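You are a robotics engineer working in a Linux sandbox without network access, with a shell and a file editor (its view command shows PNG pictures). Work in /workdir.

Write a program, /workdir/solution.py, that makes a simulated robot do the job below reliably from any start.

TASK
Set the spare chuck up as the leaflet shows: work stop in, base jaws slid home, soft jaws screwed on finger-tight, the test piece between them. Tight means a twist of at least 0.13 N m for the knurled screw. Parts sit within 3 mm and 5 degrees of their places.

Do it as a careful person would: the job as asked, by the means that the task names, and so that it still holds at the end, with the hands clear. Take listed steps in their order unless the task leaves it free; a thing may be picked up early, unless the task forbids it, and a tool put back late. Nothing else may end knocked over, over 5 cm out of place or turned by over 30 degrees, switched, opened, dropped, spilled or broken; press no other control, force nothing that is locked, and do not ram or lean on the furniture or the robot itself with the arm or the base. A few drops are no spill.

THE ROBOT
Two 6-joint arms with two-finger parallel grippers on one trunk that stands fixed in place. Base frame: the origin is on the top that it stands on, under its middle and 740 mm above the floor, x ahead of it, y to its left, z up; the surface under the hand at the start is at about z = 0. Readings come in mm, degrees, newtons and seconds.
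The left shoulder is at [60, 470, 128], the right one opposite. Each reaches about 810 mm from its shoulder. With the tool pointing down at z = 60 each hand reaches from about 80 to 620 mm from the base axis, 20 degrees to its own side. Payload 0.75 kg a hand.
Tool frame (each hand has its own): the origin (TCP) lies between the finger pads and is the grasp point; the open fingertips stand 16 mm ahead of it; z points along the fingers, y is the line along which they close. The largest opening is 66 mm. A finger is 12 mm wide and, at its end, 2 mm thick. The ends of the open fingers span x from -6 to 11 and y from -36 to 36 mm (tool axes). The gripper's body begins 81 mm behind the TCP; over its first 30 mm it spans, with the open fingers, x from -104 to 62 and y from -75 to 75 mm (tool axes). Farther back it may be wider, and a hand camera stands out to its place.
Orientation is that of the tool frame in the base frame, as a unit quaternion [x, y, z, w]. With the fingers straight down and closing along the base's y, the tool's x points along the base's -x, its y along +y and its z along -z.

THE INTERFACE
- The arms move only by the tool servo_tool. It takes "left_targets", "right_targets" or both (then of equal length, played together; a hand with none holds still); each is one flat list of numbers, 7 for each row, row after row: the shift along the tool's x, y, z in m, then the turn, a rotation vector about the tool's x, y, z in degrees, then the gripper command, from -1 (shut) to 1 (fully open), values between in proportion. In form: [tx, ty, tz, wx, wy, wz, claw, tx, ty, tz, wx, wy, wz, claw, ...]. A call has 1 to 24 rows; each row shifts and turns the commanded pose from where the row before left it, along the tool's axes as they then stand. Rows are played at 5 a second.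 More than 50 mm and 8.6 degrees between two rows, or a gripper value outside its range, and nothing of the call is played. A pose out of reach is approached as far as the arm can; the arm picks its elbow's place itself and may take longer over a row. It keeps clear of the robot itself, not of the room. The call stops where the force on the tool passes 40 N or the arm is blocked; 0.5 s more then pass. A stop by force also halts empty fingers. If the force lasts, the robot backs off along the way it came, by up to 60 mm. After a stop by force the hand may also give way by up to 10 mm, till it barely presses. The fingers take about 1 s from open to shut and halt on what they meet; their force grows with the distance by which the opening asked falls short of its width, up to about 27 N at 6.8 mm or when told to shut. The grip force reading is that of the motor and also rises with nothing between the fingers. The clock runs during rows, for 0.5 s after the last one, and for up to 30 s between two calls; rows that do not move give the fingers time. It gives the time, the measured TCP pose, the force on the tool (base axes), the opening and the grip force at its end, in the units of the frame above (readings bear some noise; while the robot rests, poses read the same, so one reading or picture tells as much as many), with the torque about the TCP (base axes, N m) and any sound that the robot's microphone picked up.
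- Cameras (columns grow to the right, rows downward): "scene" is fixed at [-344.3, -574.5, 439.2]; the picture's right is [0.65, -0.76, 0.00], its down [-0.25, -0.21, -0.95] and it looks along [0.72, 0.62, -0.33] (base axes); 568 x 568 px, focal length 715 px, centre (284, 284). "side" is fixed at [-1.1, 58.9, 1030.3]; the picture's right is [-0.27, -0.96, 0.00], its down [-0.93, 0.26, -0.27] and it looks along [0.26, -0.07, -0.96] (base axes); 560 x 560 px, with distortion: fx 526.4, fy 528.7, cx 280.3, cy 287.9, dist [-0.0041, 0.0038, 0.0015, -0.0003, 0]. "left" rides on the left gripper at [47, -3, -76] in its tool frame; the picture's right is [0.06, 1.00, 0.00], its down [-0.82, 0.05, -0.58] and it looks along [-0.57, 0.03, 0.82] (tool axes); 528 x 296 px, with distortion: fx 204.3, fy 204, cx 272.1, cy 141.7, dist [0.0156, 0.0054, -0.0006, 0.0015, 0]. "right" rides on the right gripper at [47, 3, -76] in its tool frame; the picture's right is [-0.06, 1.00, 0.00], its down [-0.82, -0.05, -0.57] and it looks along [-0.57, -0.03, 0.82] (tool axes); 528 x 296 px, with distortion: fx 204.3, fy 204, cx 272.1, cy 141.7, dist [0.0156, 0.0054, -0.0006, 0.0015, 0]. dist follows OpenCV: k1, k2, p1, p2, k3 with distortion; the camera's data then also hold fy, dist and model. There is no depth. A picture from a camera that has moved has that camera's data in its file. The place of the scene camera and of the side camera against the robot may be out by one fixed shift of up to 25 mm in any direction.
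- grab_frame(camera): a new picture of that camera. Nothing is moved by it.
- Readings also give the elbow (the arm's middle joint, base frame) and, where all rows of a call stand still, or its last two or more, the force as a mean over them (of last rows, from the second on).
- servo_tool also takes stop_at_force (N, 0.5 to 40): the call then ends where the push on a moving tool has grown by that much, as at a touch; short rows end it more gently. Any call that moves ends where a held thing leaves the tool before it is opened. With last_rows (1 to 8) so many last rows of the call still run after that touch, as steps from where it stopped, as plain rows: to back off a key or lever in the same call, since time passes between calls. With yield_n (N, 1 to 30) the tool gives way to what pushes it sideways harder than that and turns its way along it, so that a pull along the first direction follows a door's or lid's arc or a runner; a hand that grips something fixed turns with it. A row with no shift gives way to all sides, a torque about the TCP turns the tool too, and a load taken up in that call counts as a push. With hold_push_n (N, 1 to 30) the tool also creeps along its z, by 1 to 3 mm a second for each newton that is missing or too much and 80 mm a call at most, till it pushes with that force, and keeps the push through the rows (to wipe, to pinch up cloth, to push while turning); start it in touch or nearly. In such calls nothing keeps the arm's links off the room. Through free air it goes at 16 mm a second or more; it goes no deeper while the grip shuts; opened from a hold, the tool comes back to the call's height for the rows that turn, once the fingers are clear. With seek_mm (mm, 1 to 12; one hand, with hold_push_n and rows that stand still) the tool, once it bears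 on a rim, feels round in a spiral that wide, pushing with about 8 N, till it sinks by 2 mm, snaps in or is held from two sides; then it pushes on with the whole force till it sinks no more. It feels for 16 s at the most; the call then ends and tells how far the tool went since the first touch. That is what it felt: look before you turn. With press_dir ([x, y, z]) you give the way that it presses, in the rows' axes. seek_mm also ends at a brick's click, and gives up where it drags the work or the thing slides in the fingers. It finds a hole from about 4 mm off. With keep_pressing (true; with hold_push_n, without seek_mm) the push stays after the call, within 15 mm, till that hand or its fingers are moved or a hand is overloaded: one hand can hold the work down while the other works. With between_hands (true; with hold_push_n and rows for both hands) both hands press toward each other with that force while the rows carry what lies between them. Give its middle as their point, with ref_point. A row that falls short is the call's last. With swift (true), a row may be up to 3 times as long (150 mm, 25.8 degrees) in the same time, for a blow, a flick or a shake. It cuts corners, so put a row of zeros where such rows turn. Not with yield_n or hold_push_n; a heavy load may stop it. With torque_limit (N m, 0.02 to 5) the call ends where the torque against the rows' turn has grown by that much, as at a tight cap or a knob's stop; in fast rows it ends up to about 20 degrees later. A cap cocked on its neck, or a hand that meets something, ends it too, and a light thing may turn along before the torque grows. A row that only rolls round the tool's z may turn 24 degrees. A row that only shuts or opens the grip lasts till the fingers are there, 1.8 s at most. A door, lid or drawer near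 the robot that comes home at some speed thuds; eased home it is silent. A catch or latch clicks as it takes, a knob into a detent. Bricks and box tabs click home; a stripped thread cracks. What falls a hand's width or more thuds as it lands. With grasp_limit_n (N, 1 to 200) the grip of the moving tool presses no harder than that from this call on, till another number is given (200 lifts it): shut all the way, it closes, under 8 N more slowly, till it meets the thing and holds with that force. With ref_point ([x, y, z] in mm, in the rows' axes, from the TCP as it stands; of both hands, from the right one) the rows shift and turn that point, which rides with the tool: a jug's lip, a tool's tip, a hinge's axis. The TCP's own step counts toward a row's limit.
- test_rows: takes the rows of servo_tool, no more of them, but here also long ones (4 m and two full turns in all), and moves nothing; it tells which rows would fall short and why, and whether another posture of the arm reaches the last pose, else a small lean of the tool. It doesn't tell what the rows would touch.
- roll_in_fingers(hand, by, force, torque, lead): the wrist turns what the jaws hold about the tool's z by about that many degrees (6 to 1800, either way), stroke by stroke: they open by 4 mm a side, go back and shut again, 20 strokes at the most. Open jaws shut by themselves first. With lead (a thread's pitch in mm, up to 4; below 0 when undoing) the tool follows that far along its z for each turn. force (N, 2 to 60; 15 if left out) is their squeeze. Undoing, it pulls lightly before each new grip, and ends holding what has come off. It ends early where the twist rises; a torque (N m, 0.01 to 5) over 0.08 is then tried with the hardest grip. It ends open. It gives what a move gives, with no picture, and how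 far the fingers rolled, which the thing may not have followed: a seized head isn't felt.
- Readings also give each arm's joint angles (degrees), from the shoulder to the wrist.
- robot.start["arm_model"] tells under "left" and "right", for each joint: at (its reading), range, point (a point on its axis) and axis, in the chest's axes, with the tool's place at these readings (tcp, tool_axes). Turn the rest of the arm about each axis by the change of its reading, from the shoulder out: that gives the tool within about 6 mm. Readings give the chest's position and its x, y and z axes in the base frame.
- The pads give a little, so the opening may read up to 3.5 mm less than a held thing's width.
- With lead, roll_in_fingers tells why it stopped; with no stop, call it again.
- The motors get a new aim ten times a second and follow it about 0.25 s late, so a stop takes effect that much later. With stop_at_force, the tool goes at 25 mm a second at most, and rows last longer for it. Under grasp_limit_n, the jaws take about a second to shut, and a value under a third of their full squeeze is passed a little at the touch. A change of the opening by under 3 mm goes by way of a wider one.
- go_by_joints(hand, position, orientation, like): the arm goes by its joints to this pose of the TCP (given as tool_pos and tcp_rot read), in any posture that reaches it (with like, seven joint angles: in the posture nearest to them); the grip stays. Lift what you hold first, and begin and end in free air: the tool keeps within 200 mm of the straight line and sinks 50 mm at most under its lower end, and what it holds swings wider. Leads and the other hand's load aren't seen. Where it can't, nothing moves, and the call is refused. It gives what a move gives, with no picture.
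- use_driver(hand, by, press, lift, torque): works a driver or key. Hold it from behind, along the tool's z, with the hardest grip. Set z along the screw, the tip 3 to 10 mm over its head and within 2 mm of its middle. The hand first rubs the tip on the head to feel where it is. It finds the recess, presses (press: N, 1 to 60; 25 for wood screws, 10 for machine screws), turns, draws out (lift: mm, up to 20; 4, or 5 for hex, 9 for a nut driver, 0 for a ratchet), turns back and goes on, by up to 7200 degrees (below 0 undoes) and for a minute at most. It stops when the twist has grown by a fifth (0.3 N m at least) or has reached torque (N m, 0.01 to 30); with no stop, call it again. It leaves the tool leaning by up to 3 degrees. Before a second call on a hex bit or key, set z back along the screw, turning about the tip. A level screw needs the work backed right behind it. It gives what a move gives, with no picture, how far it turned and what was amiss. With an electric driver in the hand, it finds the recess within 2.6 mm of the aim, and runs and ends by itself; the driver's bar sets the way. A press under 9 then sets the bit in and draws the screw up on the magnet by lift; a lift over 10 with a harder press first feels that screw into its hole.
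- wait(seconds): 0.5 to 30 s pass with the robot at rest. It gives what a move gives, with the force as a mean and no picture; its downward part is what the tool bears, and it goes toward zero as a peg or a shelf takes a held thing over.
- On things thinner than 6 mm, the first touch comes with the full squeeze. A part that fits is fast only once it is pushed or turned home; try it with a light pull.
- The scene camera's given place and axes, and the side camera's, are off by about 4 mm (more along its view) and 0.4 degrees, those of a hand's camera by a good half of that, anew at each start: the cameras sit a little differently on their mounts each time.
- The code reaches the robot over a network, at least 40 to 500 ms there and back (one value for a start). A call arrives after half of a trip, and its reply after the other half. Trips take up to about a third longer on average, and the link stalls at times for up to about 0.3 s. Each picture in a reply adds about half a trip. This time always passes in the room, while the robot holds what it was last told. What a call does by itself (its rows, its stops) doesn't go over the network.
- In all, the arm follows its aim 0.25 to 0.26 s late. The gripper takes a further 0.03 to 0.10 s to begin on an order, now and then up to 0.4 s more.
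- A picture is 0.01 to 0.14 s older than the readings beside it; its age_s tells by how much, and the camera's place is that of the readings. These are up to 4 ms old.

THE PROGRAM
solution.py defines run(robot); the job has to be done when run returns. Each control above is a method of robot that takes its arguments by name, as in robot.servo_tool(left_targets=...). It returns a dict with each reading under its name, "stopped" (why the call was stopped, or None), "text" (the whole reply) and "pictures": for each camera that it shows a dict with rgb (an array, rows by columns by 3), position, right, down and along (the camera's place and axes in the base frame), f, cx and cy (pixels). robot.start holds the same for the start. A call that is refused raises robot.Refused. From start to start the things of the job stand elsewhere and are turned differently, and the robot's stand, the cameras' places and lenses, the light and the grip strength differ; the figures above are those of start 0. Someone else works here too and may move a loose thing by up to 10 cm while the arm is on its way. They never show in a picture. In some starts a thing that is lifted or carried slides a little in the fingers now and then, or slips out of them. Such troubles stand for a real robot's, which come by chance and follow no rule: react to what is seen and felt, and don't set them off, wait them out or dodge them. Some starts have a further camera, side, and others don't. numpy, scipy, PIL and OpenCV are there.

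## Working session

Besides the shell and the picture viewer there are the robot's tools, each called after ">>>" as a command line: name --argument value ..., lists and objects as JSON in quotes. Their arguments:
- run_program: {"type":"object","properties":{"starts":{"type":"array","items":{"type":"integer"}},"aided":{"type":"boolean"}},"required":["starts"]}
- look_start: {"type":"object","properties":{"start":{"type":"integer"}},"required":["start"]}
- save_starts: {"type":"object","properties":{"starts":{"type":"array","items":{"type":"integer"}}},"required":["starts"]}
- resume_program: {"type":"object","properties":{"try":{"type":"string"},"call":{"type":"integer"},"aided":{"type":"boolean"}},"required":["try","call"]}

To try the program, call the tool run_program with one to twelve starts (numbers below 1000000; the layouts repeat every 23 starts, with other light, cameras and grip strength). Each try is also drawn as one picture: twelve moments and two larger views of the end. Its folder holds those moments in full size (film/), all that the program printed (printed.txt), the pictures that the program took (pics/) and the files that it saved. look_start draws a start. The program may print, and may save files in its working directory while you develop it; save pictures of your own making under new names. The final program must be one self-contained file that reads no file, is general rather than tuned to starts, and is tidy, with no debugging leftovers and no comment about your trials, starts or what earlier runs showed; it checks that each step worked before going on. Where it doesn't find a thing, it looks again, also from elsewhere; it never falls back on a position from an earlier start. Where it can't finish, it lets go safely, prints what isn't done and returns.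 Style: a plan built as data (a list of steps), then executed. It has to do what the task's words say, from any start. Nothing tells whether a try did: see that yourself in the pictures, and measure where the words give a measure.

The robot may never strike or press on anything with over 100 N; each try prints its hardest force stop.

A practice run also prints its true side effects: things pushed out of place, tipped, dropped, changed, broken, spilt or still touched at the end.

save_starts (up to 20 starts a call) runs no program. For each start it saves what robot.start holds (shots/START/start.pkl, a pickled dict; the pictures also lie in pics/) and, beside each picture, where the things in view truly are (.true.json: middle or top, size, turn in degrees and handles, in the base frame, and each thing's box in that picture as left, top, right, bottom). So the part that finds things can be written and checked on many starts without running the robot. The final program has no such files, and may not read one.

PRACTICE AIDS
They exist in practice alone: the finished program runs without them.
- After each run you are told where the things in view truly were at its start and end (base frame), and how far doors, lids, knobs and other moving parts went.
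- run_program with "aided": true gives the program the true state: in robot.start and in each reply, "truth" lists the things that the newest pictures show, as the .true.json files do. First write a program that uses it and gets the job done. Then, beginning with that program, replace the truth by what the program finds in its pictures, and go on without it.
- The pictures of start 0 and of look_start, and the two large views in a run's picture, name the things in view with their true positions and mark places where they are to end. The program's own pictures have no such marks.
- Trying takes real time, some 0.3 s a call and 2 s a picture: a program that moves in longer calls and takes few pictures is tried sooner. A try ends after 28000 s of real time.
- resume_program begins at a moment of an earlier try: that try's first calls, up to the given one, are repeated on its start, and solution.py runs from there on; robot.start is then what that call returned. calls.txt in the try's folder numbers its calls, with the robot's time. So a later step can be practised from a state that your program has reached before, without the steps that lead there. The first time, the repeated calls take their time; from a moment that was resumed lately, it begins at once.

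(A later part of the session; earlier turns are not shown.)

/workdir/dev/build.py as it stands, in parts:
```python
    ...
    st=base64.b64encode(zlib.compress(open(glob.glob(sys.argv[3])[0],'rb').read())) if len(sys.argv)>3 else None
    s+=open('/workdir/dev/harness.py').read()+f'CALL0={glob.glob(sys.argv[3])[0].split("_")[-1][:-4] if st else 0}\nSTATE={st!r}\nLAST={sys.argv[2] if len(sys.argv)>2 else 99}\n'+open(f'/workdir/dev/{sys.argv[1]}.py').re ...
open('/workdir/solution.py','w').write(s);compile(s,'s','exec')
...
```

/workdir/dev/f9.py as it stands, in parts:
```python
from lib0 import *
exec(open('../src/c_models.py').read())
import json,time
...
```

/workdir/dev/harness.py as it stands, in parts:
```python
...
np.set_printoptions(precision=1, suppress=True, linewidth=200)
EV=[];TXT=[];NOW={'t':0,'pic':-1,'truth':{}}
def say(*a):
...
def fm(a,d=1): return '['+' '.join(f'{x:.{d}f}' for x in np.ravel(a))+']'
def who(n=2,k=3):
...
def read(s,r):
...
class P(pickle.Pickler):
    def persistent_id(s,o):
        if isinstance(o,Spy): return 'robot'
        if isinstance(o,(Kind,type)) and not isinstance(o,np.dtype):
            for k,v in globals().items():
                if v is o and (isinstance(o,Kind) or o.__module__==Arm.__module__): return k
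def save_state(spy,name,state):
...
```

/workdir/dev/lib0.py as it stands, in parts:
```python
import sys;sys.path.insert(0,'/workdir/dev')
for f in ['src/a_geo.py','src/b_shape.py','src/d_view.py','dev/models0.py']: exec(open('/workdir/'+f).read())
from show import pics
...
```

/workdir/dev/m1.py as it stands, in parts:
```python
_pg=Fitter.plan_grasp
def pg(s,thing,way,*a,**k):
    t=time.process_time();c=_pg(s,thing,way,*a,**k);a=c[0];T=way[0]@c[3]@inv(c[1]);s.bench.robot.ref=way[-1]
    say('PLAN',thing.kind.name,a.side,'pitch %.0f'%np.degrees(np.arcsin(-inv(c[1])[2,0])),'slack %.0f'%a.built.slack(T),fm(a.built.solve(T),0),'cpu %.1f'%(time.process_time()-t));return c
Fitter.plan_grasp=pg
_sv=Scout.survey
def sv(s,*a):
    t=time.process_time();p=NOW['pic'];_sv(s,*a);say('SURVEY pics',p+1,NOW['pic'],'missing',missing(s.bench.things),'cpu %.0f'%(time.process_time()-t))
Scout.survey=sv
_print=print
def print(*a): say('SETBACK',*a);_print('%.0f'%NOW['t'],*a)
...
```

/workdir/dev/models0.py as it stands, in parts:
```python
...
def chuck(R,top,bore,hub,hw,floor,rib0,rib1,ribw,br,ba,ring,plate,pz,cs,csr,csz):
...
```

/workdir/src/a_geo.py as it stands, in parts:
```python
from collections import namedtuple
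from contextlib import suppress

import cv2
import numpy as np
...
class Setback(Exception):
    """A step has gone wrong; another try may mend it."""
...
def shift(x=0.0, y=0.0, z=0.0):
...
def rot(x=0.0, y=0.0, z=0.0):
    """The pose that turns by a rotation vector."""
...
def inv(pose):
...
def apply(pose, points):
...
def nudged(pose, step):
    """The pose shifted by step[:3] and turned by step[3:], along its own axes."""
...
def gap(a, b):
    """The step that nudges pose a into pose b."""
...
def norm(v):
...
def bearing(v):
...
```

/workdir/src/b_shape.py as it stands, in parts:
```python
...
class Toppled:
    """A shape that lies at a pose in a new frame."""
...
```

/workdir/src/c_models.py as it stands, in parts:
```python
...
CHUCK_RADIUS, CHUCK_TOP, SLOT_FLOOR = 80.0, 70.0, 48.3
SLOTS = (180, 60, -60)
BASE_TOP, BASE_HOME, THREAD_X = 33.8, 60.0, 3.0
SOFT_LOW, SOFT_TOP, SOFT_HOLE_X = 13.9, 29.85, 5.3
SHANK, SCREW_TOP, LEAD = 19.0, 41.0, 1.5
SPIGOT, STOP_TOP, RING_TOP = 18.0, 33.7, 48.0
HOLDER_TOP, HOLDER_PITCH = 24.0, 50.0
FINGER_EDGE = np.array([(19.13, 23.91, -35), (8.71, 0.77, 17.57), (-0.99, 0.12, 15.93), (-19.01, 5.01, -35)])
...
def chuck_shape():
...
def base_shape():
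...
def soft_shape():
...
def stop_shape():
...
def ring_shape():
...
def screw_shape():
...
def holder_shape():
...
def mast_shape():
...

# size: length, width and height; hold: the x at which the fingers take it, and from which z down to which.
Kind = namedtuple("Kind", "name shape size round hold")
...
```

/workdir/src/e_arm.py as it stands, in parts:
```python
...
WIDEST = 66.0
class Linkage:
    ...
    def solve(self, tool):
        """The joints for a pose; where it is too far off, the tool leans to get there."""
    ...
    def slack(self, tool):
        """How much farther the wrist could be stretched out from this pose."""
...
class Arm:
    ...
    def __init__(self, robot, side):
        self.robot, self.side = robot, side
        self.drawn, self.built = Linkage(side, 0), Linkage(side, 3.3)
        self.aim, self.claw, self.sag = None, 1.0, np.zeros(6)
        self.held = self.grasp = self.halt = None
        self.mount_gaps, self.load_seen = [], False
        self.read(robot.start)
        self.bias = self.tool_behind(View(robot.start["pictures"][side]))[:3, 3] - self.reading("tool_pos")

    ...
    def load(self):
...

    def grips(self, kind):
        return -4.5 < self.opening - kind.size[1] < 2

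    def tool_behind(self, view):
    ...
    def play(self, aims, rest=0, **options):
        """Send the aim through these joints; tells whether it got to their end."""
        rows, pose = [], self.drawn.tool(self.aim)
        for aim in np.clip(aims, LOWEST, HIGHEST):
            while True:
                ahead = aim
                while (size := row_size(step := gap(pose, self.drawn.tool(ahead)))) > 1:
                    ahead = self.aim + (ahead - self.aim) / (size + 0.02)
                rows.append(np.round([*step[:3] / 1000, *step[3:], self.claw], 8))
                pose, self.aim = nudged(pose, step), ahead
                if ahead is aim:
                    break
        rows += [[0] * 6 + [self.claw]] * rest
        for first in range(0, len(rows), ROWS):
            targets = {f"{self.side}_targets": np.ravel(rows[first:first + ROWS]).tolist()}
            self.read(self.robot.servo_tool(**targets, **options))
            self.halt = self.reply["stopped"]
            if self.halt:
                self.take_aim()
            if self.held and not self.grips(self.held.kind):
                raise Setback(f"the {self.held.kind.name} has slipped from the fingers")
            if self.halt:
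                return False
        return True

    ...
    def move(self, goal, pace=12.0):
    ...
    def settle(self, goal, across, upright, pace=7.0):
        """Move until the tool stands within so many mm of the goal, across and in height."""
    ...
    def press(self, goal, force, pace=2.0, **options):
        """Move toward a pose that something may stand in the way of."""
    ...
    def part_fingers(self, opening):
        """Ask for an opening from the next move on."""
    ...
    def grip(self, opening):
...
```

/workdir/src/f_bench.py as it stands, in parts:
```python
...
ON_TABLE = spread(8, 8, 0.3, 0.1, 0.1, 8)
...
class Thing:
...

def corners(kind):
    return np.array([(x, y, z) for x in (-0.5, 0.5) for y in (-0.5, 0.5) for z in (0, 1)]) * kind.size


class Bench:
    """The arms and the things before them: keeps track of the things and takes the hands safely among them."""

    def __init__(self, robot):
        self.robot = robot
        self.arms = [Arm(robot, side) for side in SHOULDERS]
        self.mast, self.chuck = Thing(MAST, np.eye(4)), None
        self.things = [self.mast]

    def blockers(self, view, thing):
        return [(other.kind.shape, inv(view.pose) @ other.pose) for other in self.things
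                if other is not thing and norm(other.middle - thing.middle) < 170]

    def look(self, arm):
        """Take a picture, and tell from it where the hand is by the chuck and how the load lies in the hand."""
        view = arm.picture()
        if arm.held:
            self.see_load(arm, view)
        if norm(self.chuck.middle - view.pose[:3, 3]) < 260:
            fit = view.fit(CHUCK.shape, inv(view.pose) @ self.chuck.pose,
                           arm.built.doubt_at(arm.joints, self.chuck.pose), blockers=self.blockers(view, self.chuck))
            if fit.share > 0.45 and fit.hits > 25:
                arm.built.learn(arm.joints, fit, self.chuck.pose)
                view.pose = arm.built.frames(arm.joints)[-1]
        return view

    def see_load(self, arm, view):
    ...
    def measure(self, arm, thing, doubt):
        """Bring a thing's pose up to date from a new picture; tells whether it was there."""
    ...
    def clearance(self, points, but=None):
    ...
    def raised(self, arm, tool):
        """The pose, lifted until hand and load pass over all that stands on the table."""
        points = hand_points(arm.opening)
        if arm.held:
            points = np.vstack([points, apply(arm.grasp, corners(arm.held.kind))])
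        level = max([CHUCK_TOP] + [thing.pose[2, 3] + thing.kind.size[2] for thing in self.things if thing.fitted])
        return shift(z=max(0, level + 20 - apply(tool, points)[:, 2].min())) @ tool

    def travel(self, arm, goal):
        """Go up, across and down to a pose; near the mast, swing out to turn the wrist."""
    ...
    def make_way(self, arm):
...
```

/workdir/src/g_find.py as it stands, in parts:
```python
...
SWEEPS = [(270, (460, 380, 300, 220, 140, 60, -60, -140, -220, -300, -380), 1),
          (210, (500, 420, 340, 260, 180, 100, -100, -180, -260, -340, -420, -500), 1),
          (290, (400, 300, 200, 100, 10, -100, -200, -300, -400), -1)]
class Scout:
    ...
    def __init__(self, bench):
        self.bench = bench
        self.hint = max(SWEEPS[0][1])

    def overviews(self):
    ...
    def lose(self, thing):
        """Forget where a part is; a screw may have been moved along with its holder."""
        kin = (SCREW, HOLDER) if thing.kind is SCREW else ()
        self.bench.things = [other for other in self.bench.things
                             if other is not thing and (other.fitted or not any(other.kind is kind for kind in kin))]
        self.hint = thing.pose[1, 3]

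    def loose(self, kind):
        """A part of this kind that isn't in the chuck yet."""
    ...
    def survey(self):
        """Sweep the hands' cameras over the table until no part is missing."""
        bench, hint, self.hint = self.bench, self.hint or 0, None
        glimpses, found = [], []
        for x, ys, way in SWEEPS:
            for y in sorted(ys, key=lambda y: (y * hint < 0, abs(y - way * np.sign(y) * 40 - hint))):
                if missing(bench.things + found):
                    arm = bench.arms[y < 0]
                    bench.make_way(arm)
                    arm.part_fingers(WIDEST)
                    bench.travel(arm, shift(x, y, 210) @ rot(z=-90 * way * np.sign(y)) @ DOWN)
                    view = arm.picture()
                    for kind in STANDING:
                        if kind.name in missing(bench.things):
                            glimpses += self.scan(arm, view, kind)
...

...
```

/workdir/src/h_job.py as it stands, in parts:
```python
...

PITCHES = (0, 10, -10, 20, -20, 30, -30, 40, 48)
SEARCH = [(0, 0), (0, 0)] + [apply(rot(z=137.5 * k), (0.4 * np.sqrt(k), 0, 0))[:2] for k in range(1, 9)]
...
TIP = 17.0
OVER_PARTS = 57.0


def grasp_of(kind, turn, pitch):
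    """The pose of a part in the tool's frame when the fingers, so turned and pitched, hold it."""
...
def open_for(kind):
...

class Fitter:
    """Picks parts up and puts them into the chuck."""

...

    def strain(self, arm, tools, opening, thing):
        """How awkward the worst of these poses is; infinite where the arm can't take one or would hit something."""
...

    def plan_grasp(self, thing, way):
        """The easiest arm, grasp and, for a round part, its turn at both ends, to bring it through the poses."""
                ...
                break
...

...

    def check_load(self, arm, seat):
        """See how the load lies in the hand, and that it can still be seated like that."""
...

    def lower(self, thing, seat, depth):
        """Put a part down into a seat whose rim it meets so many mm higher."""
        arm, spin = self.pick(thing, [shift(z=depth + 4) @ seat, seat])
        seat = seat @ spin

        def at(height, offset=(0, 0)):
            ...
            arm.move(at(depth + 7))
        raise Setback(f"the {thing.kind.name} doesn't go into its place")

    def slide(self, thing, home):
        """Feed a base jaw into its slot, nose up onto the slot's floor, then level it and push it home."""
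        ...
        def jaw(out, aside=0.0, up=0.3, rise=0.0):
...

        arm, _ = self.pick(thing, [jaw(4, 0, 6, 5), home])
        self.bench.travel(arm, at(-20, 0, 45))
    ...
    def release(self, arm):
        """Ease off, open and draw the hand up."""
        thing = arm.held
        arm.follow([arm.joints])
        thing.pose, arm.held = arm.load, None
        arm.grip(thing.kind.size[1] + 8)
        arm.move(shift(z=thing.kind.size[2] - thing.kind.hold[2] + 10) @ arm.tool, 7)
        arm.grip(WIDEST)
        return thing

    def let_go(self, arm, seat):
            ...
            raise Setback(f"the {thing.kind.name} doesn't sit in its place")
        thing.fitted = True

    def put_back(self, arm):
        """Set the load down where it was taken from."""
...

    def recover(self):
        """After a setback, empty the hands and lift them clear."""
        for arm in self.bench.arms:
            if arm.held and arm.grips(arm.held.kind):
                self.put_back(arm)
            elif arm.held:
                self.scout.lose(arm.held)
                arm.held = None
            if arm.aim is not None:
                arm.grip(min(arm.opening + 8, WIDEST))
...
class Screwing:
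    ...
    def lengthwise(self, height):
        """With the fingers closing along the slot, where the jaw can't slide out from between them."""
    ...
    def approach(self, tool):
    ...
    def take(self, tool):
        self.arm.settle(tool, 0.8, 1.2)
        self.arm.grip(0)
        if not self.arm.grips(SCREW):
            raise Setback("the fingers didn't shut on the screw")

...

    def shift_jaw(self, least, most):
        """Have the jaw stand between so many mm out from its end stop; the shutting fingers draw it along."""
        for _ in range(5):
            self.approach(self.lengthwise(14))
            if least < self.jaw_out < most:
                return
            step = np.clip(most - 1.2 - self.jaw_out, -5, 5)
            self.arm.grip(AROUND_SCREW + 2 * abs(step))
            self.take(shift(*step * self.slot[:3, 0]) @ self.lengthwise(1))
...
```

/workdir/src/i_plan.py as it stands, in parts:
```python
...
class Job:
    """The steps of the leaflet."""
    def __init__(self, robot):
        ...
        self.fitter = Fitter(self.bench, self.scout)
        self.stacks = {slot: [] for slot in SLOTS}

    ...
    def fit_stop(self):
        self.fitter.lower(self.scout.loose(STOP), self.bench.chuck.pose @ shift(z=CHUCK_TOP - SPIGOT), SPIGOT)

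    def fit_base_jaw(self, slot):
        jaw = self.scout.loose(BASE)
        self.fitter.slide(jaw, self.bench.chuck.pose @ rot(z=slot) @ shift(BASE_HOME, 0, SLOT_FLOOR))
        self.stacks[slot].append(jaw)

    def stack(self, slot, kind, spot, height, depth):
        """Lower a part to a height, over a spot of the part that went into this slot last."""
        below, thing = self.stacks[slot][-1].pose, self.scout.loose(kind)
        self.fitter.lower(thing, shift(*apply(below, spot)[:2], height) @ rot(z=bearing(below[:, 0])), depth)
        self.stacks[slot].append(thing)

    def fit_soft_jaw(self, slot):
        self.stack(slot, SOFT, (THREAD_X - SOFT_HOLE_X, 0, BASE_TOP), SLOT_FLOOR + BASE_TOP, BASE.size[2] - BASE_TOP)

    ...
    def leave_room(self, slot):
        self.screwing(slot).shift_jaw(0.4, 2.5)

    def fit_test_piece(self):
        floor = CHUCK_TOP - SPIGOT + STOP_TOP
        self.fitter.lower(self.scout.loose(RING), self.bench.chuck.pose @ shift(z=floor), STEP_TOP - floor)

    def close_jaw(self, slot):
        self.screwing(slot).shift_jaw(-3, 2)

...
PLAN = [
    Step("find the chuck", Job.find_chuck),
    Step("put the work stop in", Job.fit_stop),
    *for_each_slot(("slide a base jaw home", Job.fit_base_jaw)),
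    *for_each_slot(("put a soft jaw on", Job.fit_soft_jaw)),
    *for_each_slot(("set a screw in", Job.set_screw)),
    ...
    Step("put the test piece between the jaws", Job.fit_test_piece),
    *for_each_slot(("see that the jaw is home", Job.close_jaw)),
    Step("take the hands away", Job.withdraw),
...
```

```bash
cd /workdir && python3 - <<'E'
s=open('src/c_models.py').read()
a=s.index('# size: length, width')
s=s[:a]+'''def corners(kind):
    return np.array([(x, y, z) for x in (-0.5, 0.5) for y in (-0.5, 0.5) for z in (0, 1)]) * kind.size


def toppled(kind, turn, hold):
    """A kind of thing that has fallen over by a quarter turn."""
    box = apply(turn, corners(kind))
    pose = shift(*-box.mean(0)[:2], -box[:, 2].min()) @ turn
    return Kind(kind.name, Toppled(kind.shape, pose), tuple(np.ptp(box, axis=0)), False, hold, kind)


# size: length, width and height; hold: the x at which the fingers take it, and from which z down to which;
# righted: what a quarter turn back makes of a toppled thing.
Kind = namedtuple("Kind", "name shape size round hold righted", defaults=[None, None])
CHUCK = Kind("chuck", chuck_shape(), (200, 200, CHUCK_TOP), False)
MAST = Kind("mast", mast_shape(), (100, 100, 400), True)
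HOLDER = Kind("screw holder", holder_shape(), (150, 40, HOLDER_TOP), False)
STOP = Kind("work stop", stop_shape(), (48, 48, STOP_TOP), True, (0, STOP_TOP, 21.5))
BASE = Kind("base jaw", base_shape(), (62, 20, BASE_TOP), False, (0, BASE_TOP, 24))
SOFT = Kind("soft jaw", soft_shape(), (63, 24, SOFT_TOP), False, (-9, SOFT_LOW + 4, 3))
SCREW = Kind("knurled screw", screw_shape(), (18, 18, SCREW_TOP), True, (0, SCREW_TOP, 22.5))
RING = Kind("test piece", ring_shape(), (53, 53, RING_TOP), True, (0, RING_TOP, 30))
BASE_ON_END = [toppled(BASE, rot(y=way * 90), (0, 38, 24)) for way in (1, -1)]
SOFT_ON_END = toppled(SOFT, rot(y=-90), (2, 34, 24))
STANDING = [STOP, BASE, SOFT, HOLDER, RING]
TOPPLED = [toppled(SCREW, rot(y=90), (12, 18, 2.5)), toppled(RING, rot(y=90), (4, 34, 18)), SOFT_ON_END, *BASE_ON_END,
           *[toppled(SOFT_ON_END, rot(y=90) @ rot(z=side), (-17, 22, 5)) for side in (90, -90)],
           *[toppled(BASE_ON_END[0], rot(y=90) @ rot(z=side), (3, 20, 3)) for side in (90, -90)]]
STOCK = {STOP.name: 1, BASE.name: 3, SOFT.name: 3, HOLDER.name: 1, SCREW.name: 3, RING.name: 1}
'''
s=s.replace("BASE_TOP, BASE_HOME, THREAD_X = 33.8, 60.0, 3.0","BASE_TOP, BASE_HOME, THREAD_X, PINS = 33.8, 60.0, 3.0, 7.2")
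open('src/c_models.py','w').write(s)
s=open('src/f_bench.py').read()
a=s.index('def corners');b=s.index('class Bench')
s=s[:a]+s[b:]
s=s.replace("level + 20 -","level + 24 -")
open('src/f_bench.py','w').write(s)

s=open('src/g_find.py').read()
s=s.replace("        self.hint = max(SWEEPS[0][1])\n","        self.kinds, self.hint = STANDING, max(SWEEPS[0][1])\n")
s=s.replace("        self.hint = thing.pose[1, 3]\n","        self.kinds, self.hint = STANDING + TOPPLED, thing.pose[1, 3]\n")
s=s.replace("for kind in STANDING:","for kind in self.kinds:")
open('src/g_find.py','w').write(s)

s=open('src/h_job.py').read()
a=s.index('    def plan_grasp(');b=s.index('    def check_load(')
s=s[:a]+'''    def plan_grasp(self, thing, kind, ways):
        """The easiest grasp for taking a thing, as this kind, along one of the ways; None if there is none."""
        if kind is not thing.kind and kind is not thing.kind.righted:
            return None
        righting = np.eye(4) if kind is thing.kind else thing.kind.shape.pose
        poses, best = [thing.pose @ spin for spin in spins(thing.kind)], None
        for pitch, arm, turn in product(PITCHES, self.bench.arms, [0] if thing.kind.round else [0, 180]):
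            cost, grasp = abs(pitch) * (1 if pitch > 0 else 1.5), grasp_of(thing.kind, turn, pitch)
            if best and best.cost <= cost:
                continue
            starts = [self.strain(arm, [pose @ inv(grasp)], open_for(thing.kind), thing) for pose in poses]
            if min(starts) < np.inf:
                ends = [self.strain(arm, way @ inv(grasp @ righting), thing.kind.size[1] + 8, thing) for way in ways]
                cost += min(starts) + min(ends)
                if cost < (best.cost if best else np.inf):
                    best = Grasp(cost, arm, grasp, righting, poses[np.argmin(starts)], ways[np.argmin(ends)][-1])
        return best

    def pick(self, thing, kind, ways):
        """Take a thing so that it can go, as this kind, along one of the ways; gives the arm and that way's end."""
        bench, lying = self.bench, thing.kind
        over = shift(z=max(OVER_PARTS - thing.pose[2, 3], lying.size[2] + 12) - lying.hold[2])
        for _ in range(3):
            plan = self.plan_grasp(thing, kind, ways)
            if not plan:
                raise Setback(f"no hand can take the {kind.name}")
            arm, thing.pose = plan.arm, plan.start
            bench.make_way(arm)
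            arm.part_fingers(open_for(lying))
            bench.travel(arm, over @ thing.pose @ inv(plan.grasp))
            if not bench.measure(arm, thing, ON_TABLE):
                self.scout.lose(thing)
                raise Setback(f"the {kind.name} isn't where it was")
            if np.abs(gap(plan.start, thing.pose)).max() < 8:
                break
        arm.settle(over @ thing.pose @ inv(plan.grasp), 3, 6)
        arm.settle(thing.pose @ inv(plan.grasp), 1.5, 1.5)
        arm.grip(0)
        arm.width = lying.size[1]
        if not arm.grips():
            raise Setback(f"the fingers didn't shut on the {kind.name}")
        slip = gap(np.eye(4), inv(arm.tool) @ thing.pose @ inv(plan.grasp)) * (1, 0, 1, 0, 1, 0)
        arm.held, arm.grasp = thing, nudged(np.eye(4), slip) @ plan.grasp @ plan.righting
        if thing.pose[2, 3] < HOLDER_TOP:
            thing.origin = thing.pose
        thing.kind, thing.origin = kind, thing.origin @ plan.righting
        arm.move(shift(z=28) @ arm.tool, 7)
        return arm, plan.end

    def free_spots(self, near):
        """The places on the table, no farther out than the chuck, where a part can be set down."""
        spots = [np.array([[x, y, 8.0]]) for x in range(130, int(self.bench.chuck.pose[0, 3]) + 70, 45)
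                 for y in range(-330, 331, 55)]
        return sorted((spot[0, :2] for spot in spots if self.bench.clearance(spot) > 55),
                      key=lambda spot: norm(spot - near[:2]))

    def fetch(self, thing, kind, way):
        """Take a part for a way; one that has toppled or is out of reach is first turned or moved on the table."""
        ways = [way @ spin for spin in spins(kind)]

        def ready(part):
            return (part.kind is kind or kind is SCREW) and self.plan_grasp(part, kind, ways)

        def rightable(part):
            return kind is not SCREW and part.kind.righted and self.plan_grasp(part, part.kind.righted, turns(part.pose))

        def stations():
            for stage in [thing.kind.righted] * bool(thing.kind.righted and kind is not SCREW) + [thing.kind]:
                for spot in self.free_spots((thing.middle + way[-1][:3, 3]) / 2)[:8]:
                    parts = [Thing(stage, pose) for pose, in turns(shift(*spot))]
                    ends = [part.pose[None] for part in parts if ready(part) or rightable(part)]
                    if ends and self.plan_grasp(thing, stage, ends):
                        yield stage, ends
            raise Setback(f"no hand can bring the {kind.name} to its place")

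        for _ in range(3):
            if not ready(thing):
                self.put_down(*self.pick(thing, *next(stations())))
        return self.pick(thing, kind, ways)

'''+s[b:]
s=s.replace('''    def lower(self, thing, seat, depth):
        """Put a part down into a seat whose rim it meets so many mm higher."""
        arm, spin = self.pick(thing, [shift(z=depth + 4) @ seat, seat])
        seat = seat @ spin
''','''    def lower(self, kind, seat, depth):
        """Put a part down into a seat whose rim it meets so many mm higher."""
        arm, seat = self.fetch(self.scout.loose(kind), kind, np.array([shift(z=depth + 4) @ seat, seat]))
''')
s=s.replace('''f"the {thing.kind.name} doesn't go into its place"''','''f"the {kind.name} doesn't go into its place"''')
s=s.replace("def slide(self, thing, home):","def slide(self, home):")
s=s.replace("self.pick(thing, [jaw(4, 0, 6, 5), home])","self.fetch(self.scout.loose(BASE), BASE, np.array([jaw(4, 0, 6, 5), home]))")
s=s.replace('''        arm.grip(thing.kind.size[1] + 8)
        arm.move(shift(z=thing.kind.size[2] - thing.kind.hold[2] + 10) @ arm.tool, 7)
''','''        arm.grip(min(arm.width + 8, WIDEST))
        top = apply(thing.pose, corners(thing.kind))[:, 2].max()
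        arm.move(shift(z=top + 14 - apply(arm.tool, FINGER_EDGE)[:, 2].min()) @ arm.tool, 7)
''')
s=s.replace('''        thing.fitted = True
''','''        thing.fitted = True
        return thing
''')
a=s.index('    def put_back(');b=s.index('    def recover(')
s=s[:a]+'''    def put_down(self, arm, pose):
        """Set the load down outside the chuck."""
        self.bench.travel(arm, shift(z=25) @ pose @ inv(arm.grasp))
        self.bench.look(arm)
        arm.settle(shift(z=22) @ pose @ inv(arm.grasp), 1.5, 4)
        arm.press(pose @ inv(arm.grasp), (0, 0, -4), 3)
        self.release(arm).pose = pose

'''+s[b:]
s=s.replace('''            if arm.held and arm.grips(arm.held.kind):
                self.put_back(arm)
            elif arm.held:
                self.scout.lose(arm.held)
                arm.held = None
''','''            thing = arm.held
            if thing:
                if arm.grips():
                    self.put_down(arm, thing.origin)
                else:
                    thing.pose, arm.held = arm.load, None
                self.scout.lose(thing)
''')
s=s.replace('''        self.arm.grip(0)
        if not self.arm.grips(SCREW):''','''        self.arm.grip(0)
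        self.arm.width = SCREW.size[1]
        if not self.arm.grips():''')
s=s.replace("PITCHES = (0, 10, -10, 20, -20, 30, -30, 40, 48)","PITCHES = (0, 10, -10, 20, -20, 30, -30, 40, -40, 50)")
s=s.replace('''OVER_PARTS = 57.0
''','''OVER_PARTS = 57.0
Grasp = namedtuple("Grasp", "cost arm grasp righting start end")
''')
s=s.replace('''class Fitter:''','''def spins(kind):
    """The turns that leave a thing as it is."""
    return [rot(z=spin) for spin in (range(0, 360, 15) if kind.round else [0])]


def turns(pose):
    """Ways that end at one place, each with another turn."""
    return [(pose @ rot(z=turn))[None] for turn in range(0, 360, 30)]


class Fitter:''')
open('src/h_job.py','w').write(s)

s=open('src/e_arm.py').read()
s=s.replace('''    def grips(self, kind):
        return -4.5 < self.opening - kind.size[1] < 2
''','''    def grips(self):
        return -4.5 < self.opening - self.width < 2
''').replace("not self.grips(self.held.kind)","not self.grips()").replace("self.held = self.grasp = self.halt = None","self.held = self.grasp = self.width = self.halt = None")
open('src/e_arm.py','w').write(s)

s=open('src/i_plan.py').read()
s=s.replace("self.fitter.lower(self.scout.loose(STOP), ","self.fitter.lower(STOP, ")
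s=s.replace('''        jaw = self.scout.loose(BASE)
        self.fitter.slide(jaw, self.bench.chuck.pose @ rot(z=slot) @ shift(BASE_HOME, 0, SLOT_FLOOR))
        self.stacks[slot].append(jaw)
''','''        home = self.bench.chuck.pose @ rot(z=slot) @ shift(BASE_HOME, 0, SLOT_FLOOR)
        self.tops[slot] = self.fitter.slide(home)
''')
s=s.replace('''        below, thing = self.stacks[slot][-1].pose, self.scout.loose(kind)
        self.fitter.lower(thing, shift(*apply(below, spot)[:2], height) @ rot(z=bearing(below[:, 0])), depth)
        self.stacks[slot].append(thing)
''','''        below = self.tops[slot].pose
        seat = shift(*apply(below, spot)[:2], height) @ rot(z=bearing(below[:, 0]))
        self.tops[slot] = self.fitter.lower(kind, seat, depth)
''')
s=s.replace("self.stacks = {slot: [] for slot in SLOTS}","self.tops = {}").replace("self.stacks[slot][-1]","self.tops[slot]").replace("BASE.size[2] - BASE_TOP","PINS")
s=s.replace("self.fitter.lower(self.scout.loose(RING), ","self.fitter.lower(RING, ")
s=s.replace("shift_jaw(0.4, 2.5)","shift_jaw(1.3, 0.4, 2.5)").replace("shift_jaw(-3, 2)","shift_jaw(0, -3, 1.2)").replace("see that the jaw is home","bring the jaw up to the test piece")
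open('src/i_plan.py','w').write(s)
s=open('src/h_job.py').read()
s=s.replace('''    def shift_jaw(self, least, most):
        """Have the jaw stand between so many mm out from its end stop; the shutting fingers draw it along."""
        for _ in range(5):
            self.approach(self.lengthwise(14))
            if least < self.jaw_out < most:
                return
            step = np.clip(most - 1.2 - self.jaw_out, -5, 5)
''','''    def shift_jaw(self, goal, least, most):
        """Have the jaw stand so many mm out from its end stop; the shutting fingers draw it along."""
        for grace in (0, 0.3, 0.6, 0.8, 0.8):
            self.approach(self.lengthwise(14))
            if least - grace < self.jaw_out < most + grace:
                return
            step = np.clip(goal - self.jaw_out, -5, 5)
''')
open('src/h_job.py','w').write(s)
s=open('src/a_geo.py').read()
s=s.replace("from contextlib import suppress\n","from contextlib import suppress\nfrom itertools import product\n")
open('src/a_geo.py','w').write(s)
s=open('dev/m1.py').read()
a=s.index('_pg=');b=s.index('_sv=')
s='''_pg=Fitter.plan_grasp
def pg(s,thing,kind,ways):
    t=time.process_time();c=_pg(s,thing,kind,ways)
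    if c and who(2,1)=='pick':
        a=c.arm;T=c.end@inv(c.grasp@c.righting);s.bench.robot.ref=c.end
        say('PLAN',kind.name,fm(thing.kind.size,0),a.side,'pitch %.0f'%np.degrees(np.arcsin(-inv(c.grasp)[2,0])),'cost %.0f slack %.0f'%(c.cost,a.built.slack(T)),fm(a.built.solve(c.start@inv(c.grasp)),0),fm(a.built.solve(T),0),'cpu %.1f'%(time.process_time()-t))
    return c
Fitter.plan_grasp=pg
'''+s[b:]
open('dev/m1.py','w').write(s)
s=open('dev/harness.py').read()
s=s.replace("EV=[];TXT=[]","for _i,_k in enumerate(TOPPLED): globals()['TOPPLED%d'%_i]=_k\nEV=[];TXT=[]").replace("if v is o and (","if v is o and k!='_k' and (")
open('dev/harness.py','w').write(s)
E
cat > dev/p1.py <<'E'
# offline: planner feasibility on all layouts + toppled cases
import glob,pickle,sys,time,json,types
for f in sorted(glob.glob('/workdir/src/*.py')): exec(open(f).read())
np.set_printoptions(precision=1,suppress=True,linewidth=200)
K={k.name:k for k in (HOLDER,STOP,BASE,SOFT,SCREW,RING)}
def make(s):
    st=pickle.load(open(f'/workdir/shots/{s}/start.pkl','rb'));job=Job(types.SimpleNamespace(start=st));b=job.bench
    D={}
    for f in glob.glob(f'/workdir/shots/{s}/**/*.true.json',recursive=True):
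        T=json.load(open(f));T=T['things'] if isinstance(T,dict) else T
        for t in T: D[(t['name'],tuple(t['centre']))]=t
    c=[t['centre'] for t in D.values() if t['name']=='parts bin'];c=(c[0][0]-250,c[0][1]+490) if c else (335,0)
    b.chuck=Thing(CHUCK,shift(*c));b.things.append(b.chuck)
    for t in D.values():
        if t['name'] in K: b.things.append(Thing(K[t['name']],shift(*t['centre'][:2],t['foot_top_z'][0])@rot(z=t['yaw'])))
    job.scout.hint=None;return job
class Done(Exception): pass
LOG=[]
def pick(s,thing,kind,ways):
    c=s.plan_grasp(thing,kind,ways)
    if not c: raise Setback('no hand')
    LOG.append('%s%s%.0f/%.0f'%(kind.name[0],c.arm.side[0].upper(),np.degrees(np.arcsin(-inv(c.grasp)[2,0])),c.cost));thing.kind,thing.pose=kind,c.end;s.last=thing;return c.arm,c.end
Fitter.pick=pick;Fitter.put_down=lambda s,a,p:LOG.append('(down)')
_f=Fitter.fetch
def fetch(s,*a): _f(s,*a);raise Done
Fitter.fetch=fetch
for n in('lower','slide'):
    def w(s,*a,f=getattr(Fitter,n)):
        try: f(s,*a)
        except Done: s.last.fitted=True;return s.last
    setattr(Fitter,n,w)
def go(a):
    s,mode=a;job=make(s);LOG.clear();t=time.time();rs=np.random.RandomState(s)
    if mode:
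        for nm in (BASE,SOFT,SCREW,RING):
            th=[t for t in job.bench.things if t.kind is nm];ks=[k for k in TOPPLED if k.name==nm.name]
            if not th: continue
            th=th[rs.randint(len(th))];th.kind=ks[rs.randint(len(ks))]
            th.pose=shift(*th.pose[:2,3]+((-55,0) if nm is SCREW else 0))@rot(z=rs.rand()*360)
    for step in PLAN[1:]:
        if step.action in(Job.fit_stop,Job.fit_base_jaw,Job.fit_soft_jaw,Job.set_screw,Job.fit_test_piece):
            try: step.action(job,*step.arguments)
            except (Setback,AttributeError) as e: LOG.append('FAIL:'+str(e)[:32])
            except KeyError: pass
    return f'{s} {job.bench.chuck.pose[:2,3]} {time.time()-t:.0f}s '+' '.join(l for l in LOG if not l.endswith('0/0'))
if __name__=='__main__':
    from multiprocessing import Pool
    print('\n'.join(Pool(2).map(go,[(s,int(sys.argv[1])) for s in range(0,23,int(sys.argv[2]))])))
E
python3 dev/p1.py 0 1; python3 dev/p1.py 1 2
```

```text
0 [285.  50.] 4s bL20/41 sR20/20 kR0/2 kR30/30 tL0/3
1 [185.  50.] 3s bL10/10 sR10/10 sR0/5 kR20/20 kR0/1 tL0/3
2 [285. 100.] 5s wL0/1 bL10/10 sR30/32 sR20/20 kR20/24 kR40/40 kR-10/15 tL0/6
3 [285.  50.] 4s bL0/25 bL20/37 sL0/9 kR0/2 kR30/30 kR0/1
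4 [335.   0.] 4s bL30/127 sR20/20 kR20/26 tL-10/15
5 [235.   0.] 3s bL30/30 sR0/2 sR0/17 kR10/10 kR0/1 tL0/3
6 [185. 100.] 4s kL20/20 kR30/30 kR0/1
7 [285.   0.] 3s bL30/30 sR10/10 kR20/20 tL0/3
8 [335. 100.] 5s bL-30/62 sL10/10 sR30/34 kR20/22 kR50/50 kR30/30 tL0/4
9 [185. -50.] 3s bL30/33 kR0/1 tL0/2
10 [335.  50.] 4s bL30/30 sR10/14 sR30/30 sR10/24 kR10/12 kR30/31 kR-10/15 tL0/7
11 [285.   0.] 3s bL30/30 sR10/10 kR20/20 kR0/2 tL0/5
12 [235.  50.] 3s wL0/1 bL10/10 sR20/20 kR0/1 kR20/27 tL0/3
13 [285. 100.] 5s wL0/1 bL10/13 sR30/32 sR20/20 kR20/20 kR40/40 kR-10/15 tL0/8
14 [235.  50.] 3s bL10/10 sL10/12 kR20/20 kR0/1 tL0/6
15 [235.  50.] 3s bL-30/77 sL0/11 sR20/20 kR20/20 kR0/1 tL0/5
16 [285.  50.] 3s bL20/23 sR20/20 kR0/2 kR30/30 kR0/1 tL0/6
17 [335. 100.] 5s bL10/17 sL-10/17 sL30/30 sR30/34 kR20/22 kL40/41 kR20/30 tL0/8
18 [235.  50.] 3s bL10/10 sR20/20 kR20/20 kR0/1 tL0/4
19 [235. 100.] 5s sL20/20 sR10/10 kL20/20 kL30/30 kR-10/15 tL0/7
20 [185.   0.] 2s bL-10/26 bL20/20 kR0/5 tL0/3
21 [235.  50.] 3s bL10/10 sR20/20 kR20/20 tL0/6
22 [335.  50.] 4s bL20/41 sR30/30 sR10/10 kR10/10 kR30/31 kR-10/15 tL0/5
0 [285.  50.] 29s (down) bL-20/66 (down) bR50/62 (down) bL20/41 sL-30/45 (down) sR-30/45 (down) sR20/20 kR0/2 kR30/30 kR0/17 tL40/143 (down) tL0/1
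2 [285. 100.] 12s wL0/1 bL-20/30 (down) bL-30/47 (down) bL10/10 sR30/32 sR-30/45 (down) sR-30/45 (down) sR20/20 kR20/24 kR40/40 kR0/16 tL40/40 (down) tL0/1
4 [335.   0.] 9s bL-20/30 (down) bL-30/45 (down) bL40/40 sR-30/45 (down) sR20/20 sR0/9 kR20/30 kR10/10 tL40/147 (down) tL-10/15
6 [185. 100.] 10s bL-30/45 (down) sR-30/45 (down) sL-30/45 (down) kR20/63 kR30/30 kR0/1 tL40/139 (down)
8 [335. 100.] 7s bL50/50 (down) bL-30/62 sL10/10 sR-30/45 (down) kR50/50 kR30/30 tL40/58 (down)
10 [335.  50.] 10s bL-30/45 (down) bL30/30 sR-30/45 (down) sR50/53 (down) sR30/30 sR10/24 kR10/12 kR-30/52 kR-10/15 tL-30/153 (down) tL0/1
12 [235.  50.] 5s wL0/1 bL-30/45 (down) bL10/10 sR-30/75 (down) sR20/20 kR0/11 kR20/27 tL40/138 (down)
14 [235.  50.] 8s bL-30/45 (down) bL10/10 sL50/50 (down) sL-30/45 (down) kR20/26 kR10/82 tL40/40 (down) tL0/1
16 [285.  50.] 8s bL-20/30 (down) bL-30/58 (down) bL20/23 sR-30/56 (down) sR20/20 kR0/15 kR30/30 kR0/1 tL40/40 (down)
18 [235.  50.] 13s bL-30/55 (down) bR-30/66 (down) bL10/10 sL50/50 (down) sL-30/45 (down) sR20/20 kR20/28 kR10/53 tL40/147 (down) tL0/1
20 [185.   0.] 11s bL-10/26 bL-20/30 (down) bL-30/45 (down) bL20/20 sR-30/112 (down) sR-30/47 (down) kR0/6 kR0/17 tL40/75 (down) tL0/1
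22 [335.  50.] 9s bL-30/45 (down) bL20/41 sL-30/45 (down) sL-30/45 (down) sR30/30 sR10/10 kR0/9 kR30/31 kR-10/15 tL40/136 (down)
```

```bash
cd /workdir && wc -l src/*.py dev/*.py && ls runs | tail -20
```

```text
    85 src/a_geo.py
   104 src/b_shape.py
   163 src/c_models.py
   174 src/d_view.py
   256 src/e_arm.py
   127 src/f_bench.py
   148 src/g_find.py
   360 src/h_job.py
   107 src/i_plan.py
    38 dev/base0.py
     8 dev/build.py
    20 dev/e1.py
    22 dev/e2.py
    33 dev/e3.py
    19 dev/e4.py
    28 dev/e5.py
    29 dev/e6.py
    21 dev/e7.py
    13 dev/f1.py
    30 dev/f2.py
    17 dev/f3.py
    23 dev/f4.py
    34 dev/f5.py
    20 dev/f6.py
     7 dev/f7.py
    12 dev/f8.py
    25 dev/f9.py
    10 dev/fake.py
    18 dev/g1.py
    16 dev/g2.py
     6 dev/g3.py
     6 dev/g4.py
    10 dev/g5.py
    81 dev/harness.py
    26 dev/kin.py
    21 dev/l1.py
    91 dev/lib0.py
    27 dev/m1.py
    13 dev/m2.py
    39 dev/m3.py
    18 dev/m4.py
    48 dev/models0.py
    15 dev/mont.py
    27 dev/ov.py
    48 dev/p1.py
    29 dev/s1.py
    12 dev/s2.py
    23 dev/s3.py
    21 dev/show.py
     4 dev/tr.py
  2532 total
016_start1
016_start11
016_start14
016_start19
016_start22
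016_start3
016_start4
016_start6
016_start8
016_start9
017_start1
017_start14
017_start17
017_start20
017_start22
017_start4
017_start8
017_start9
018_start14
018_start17
```

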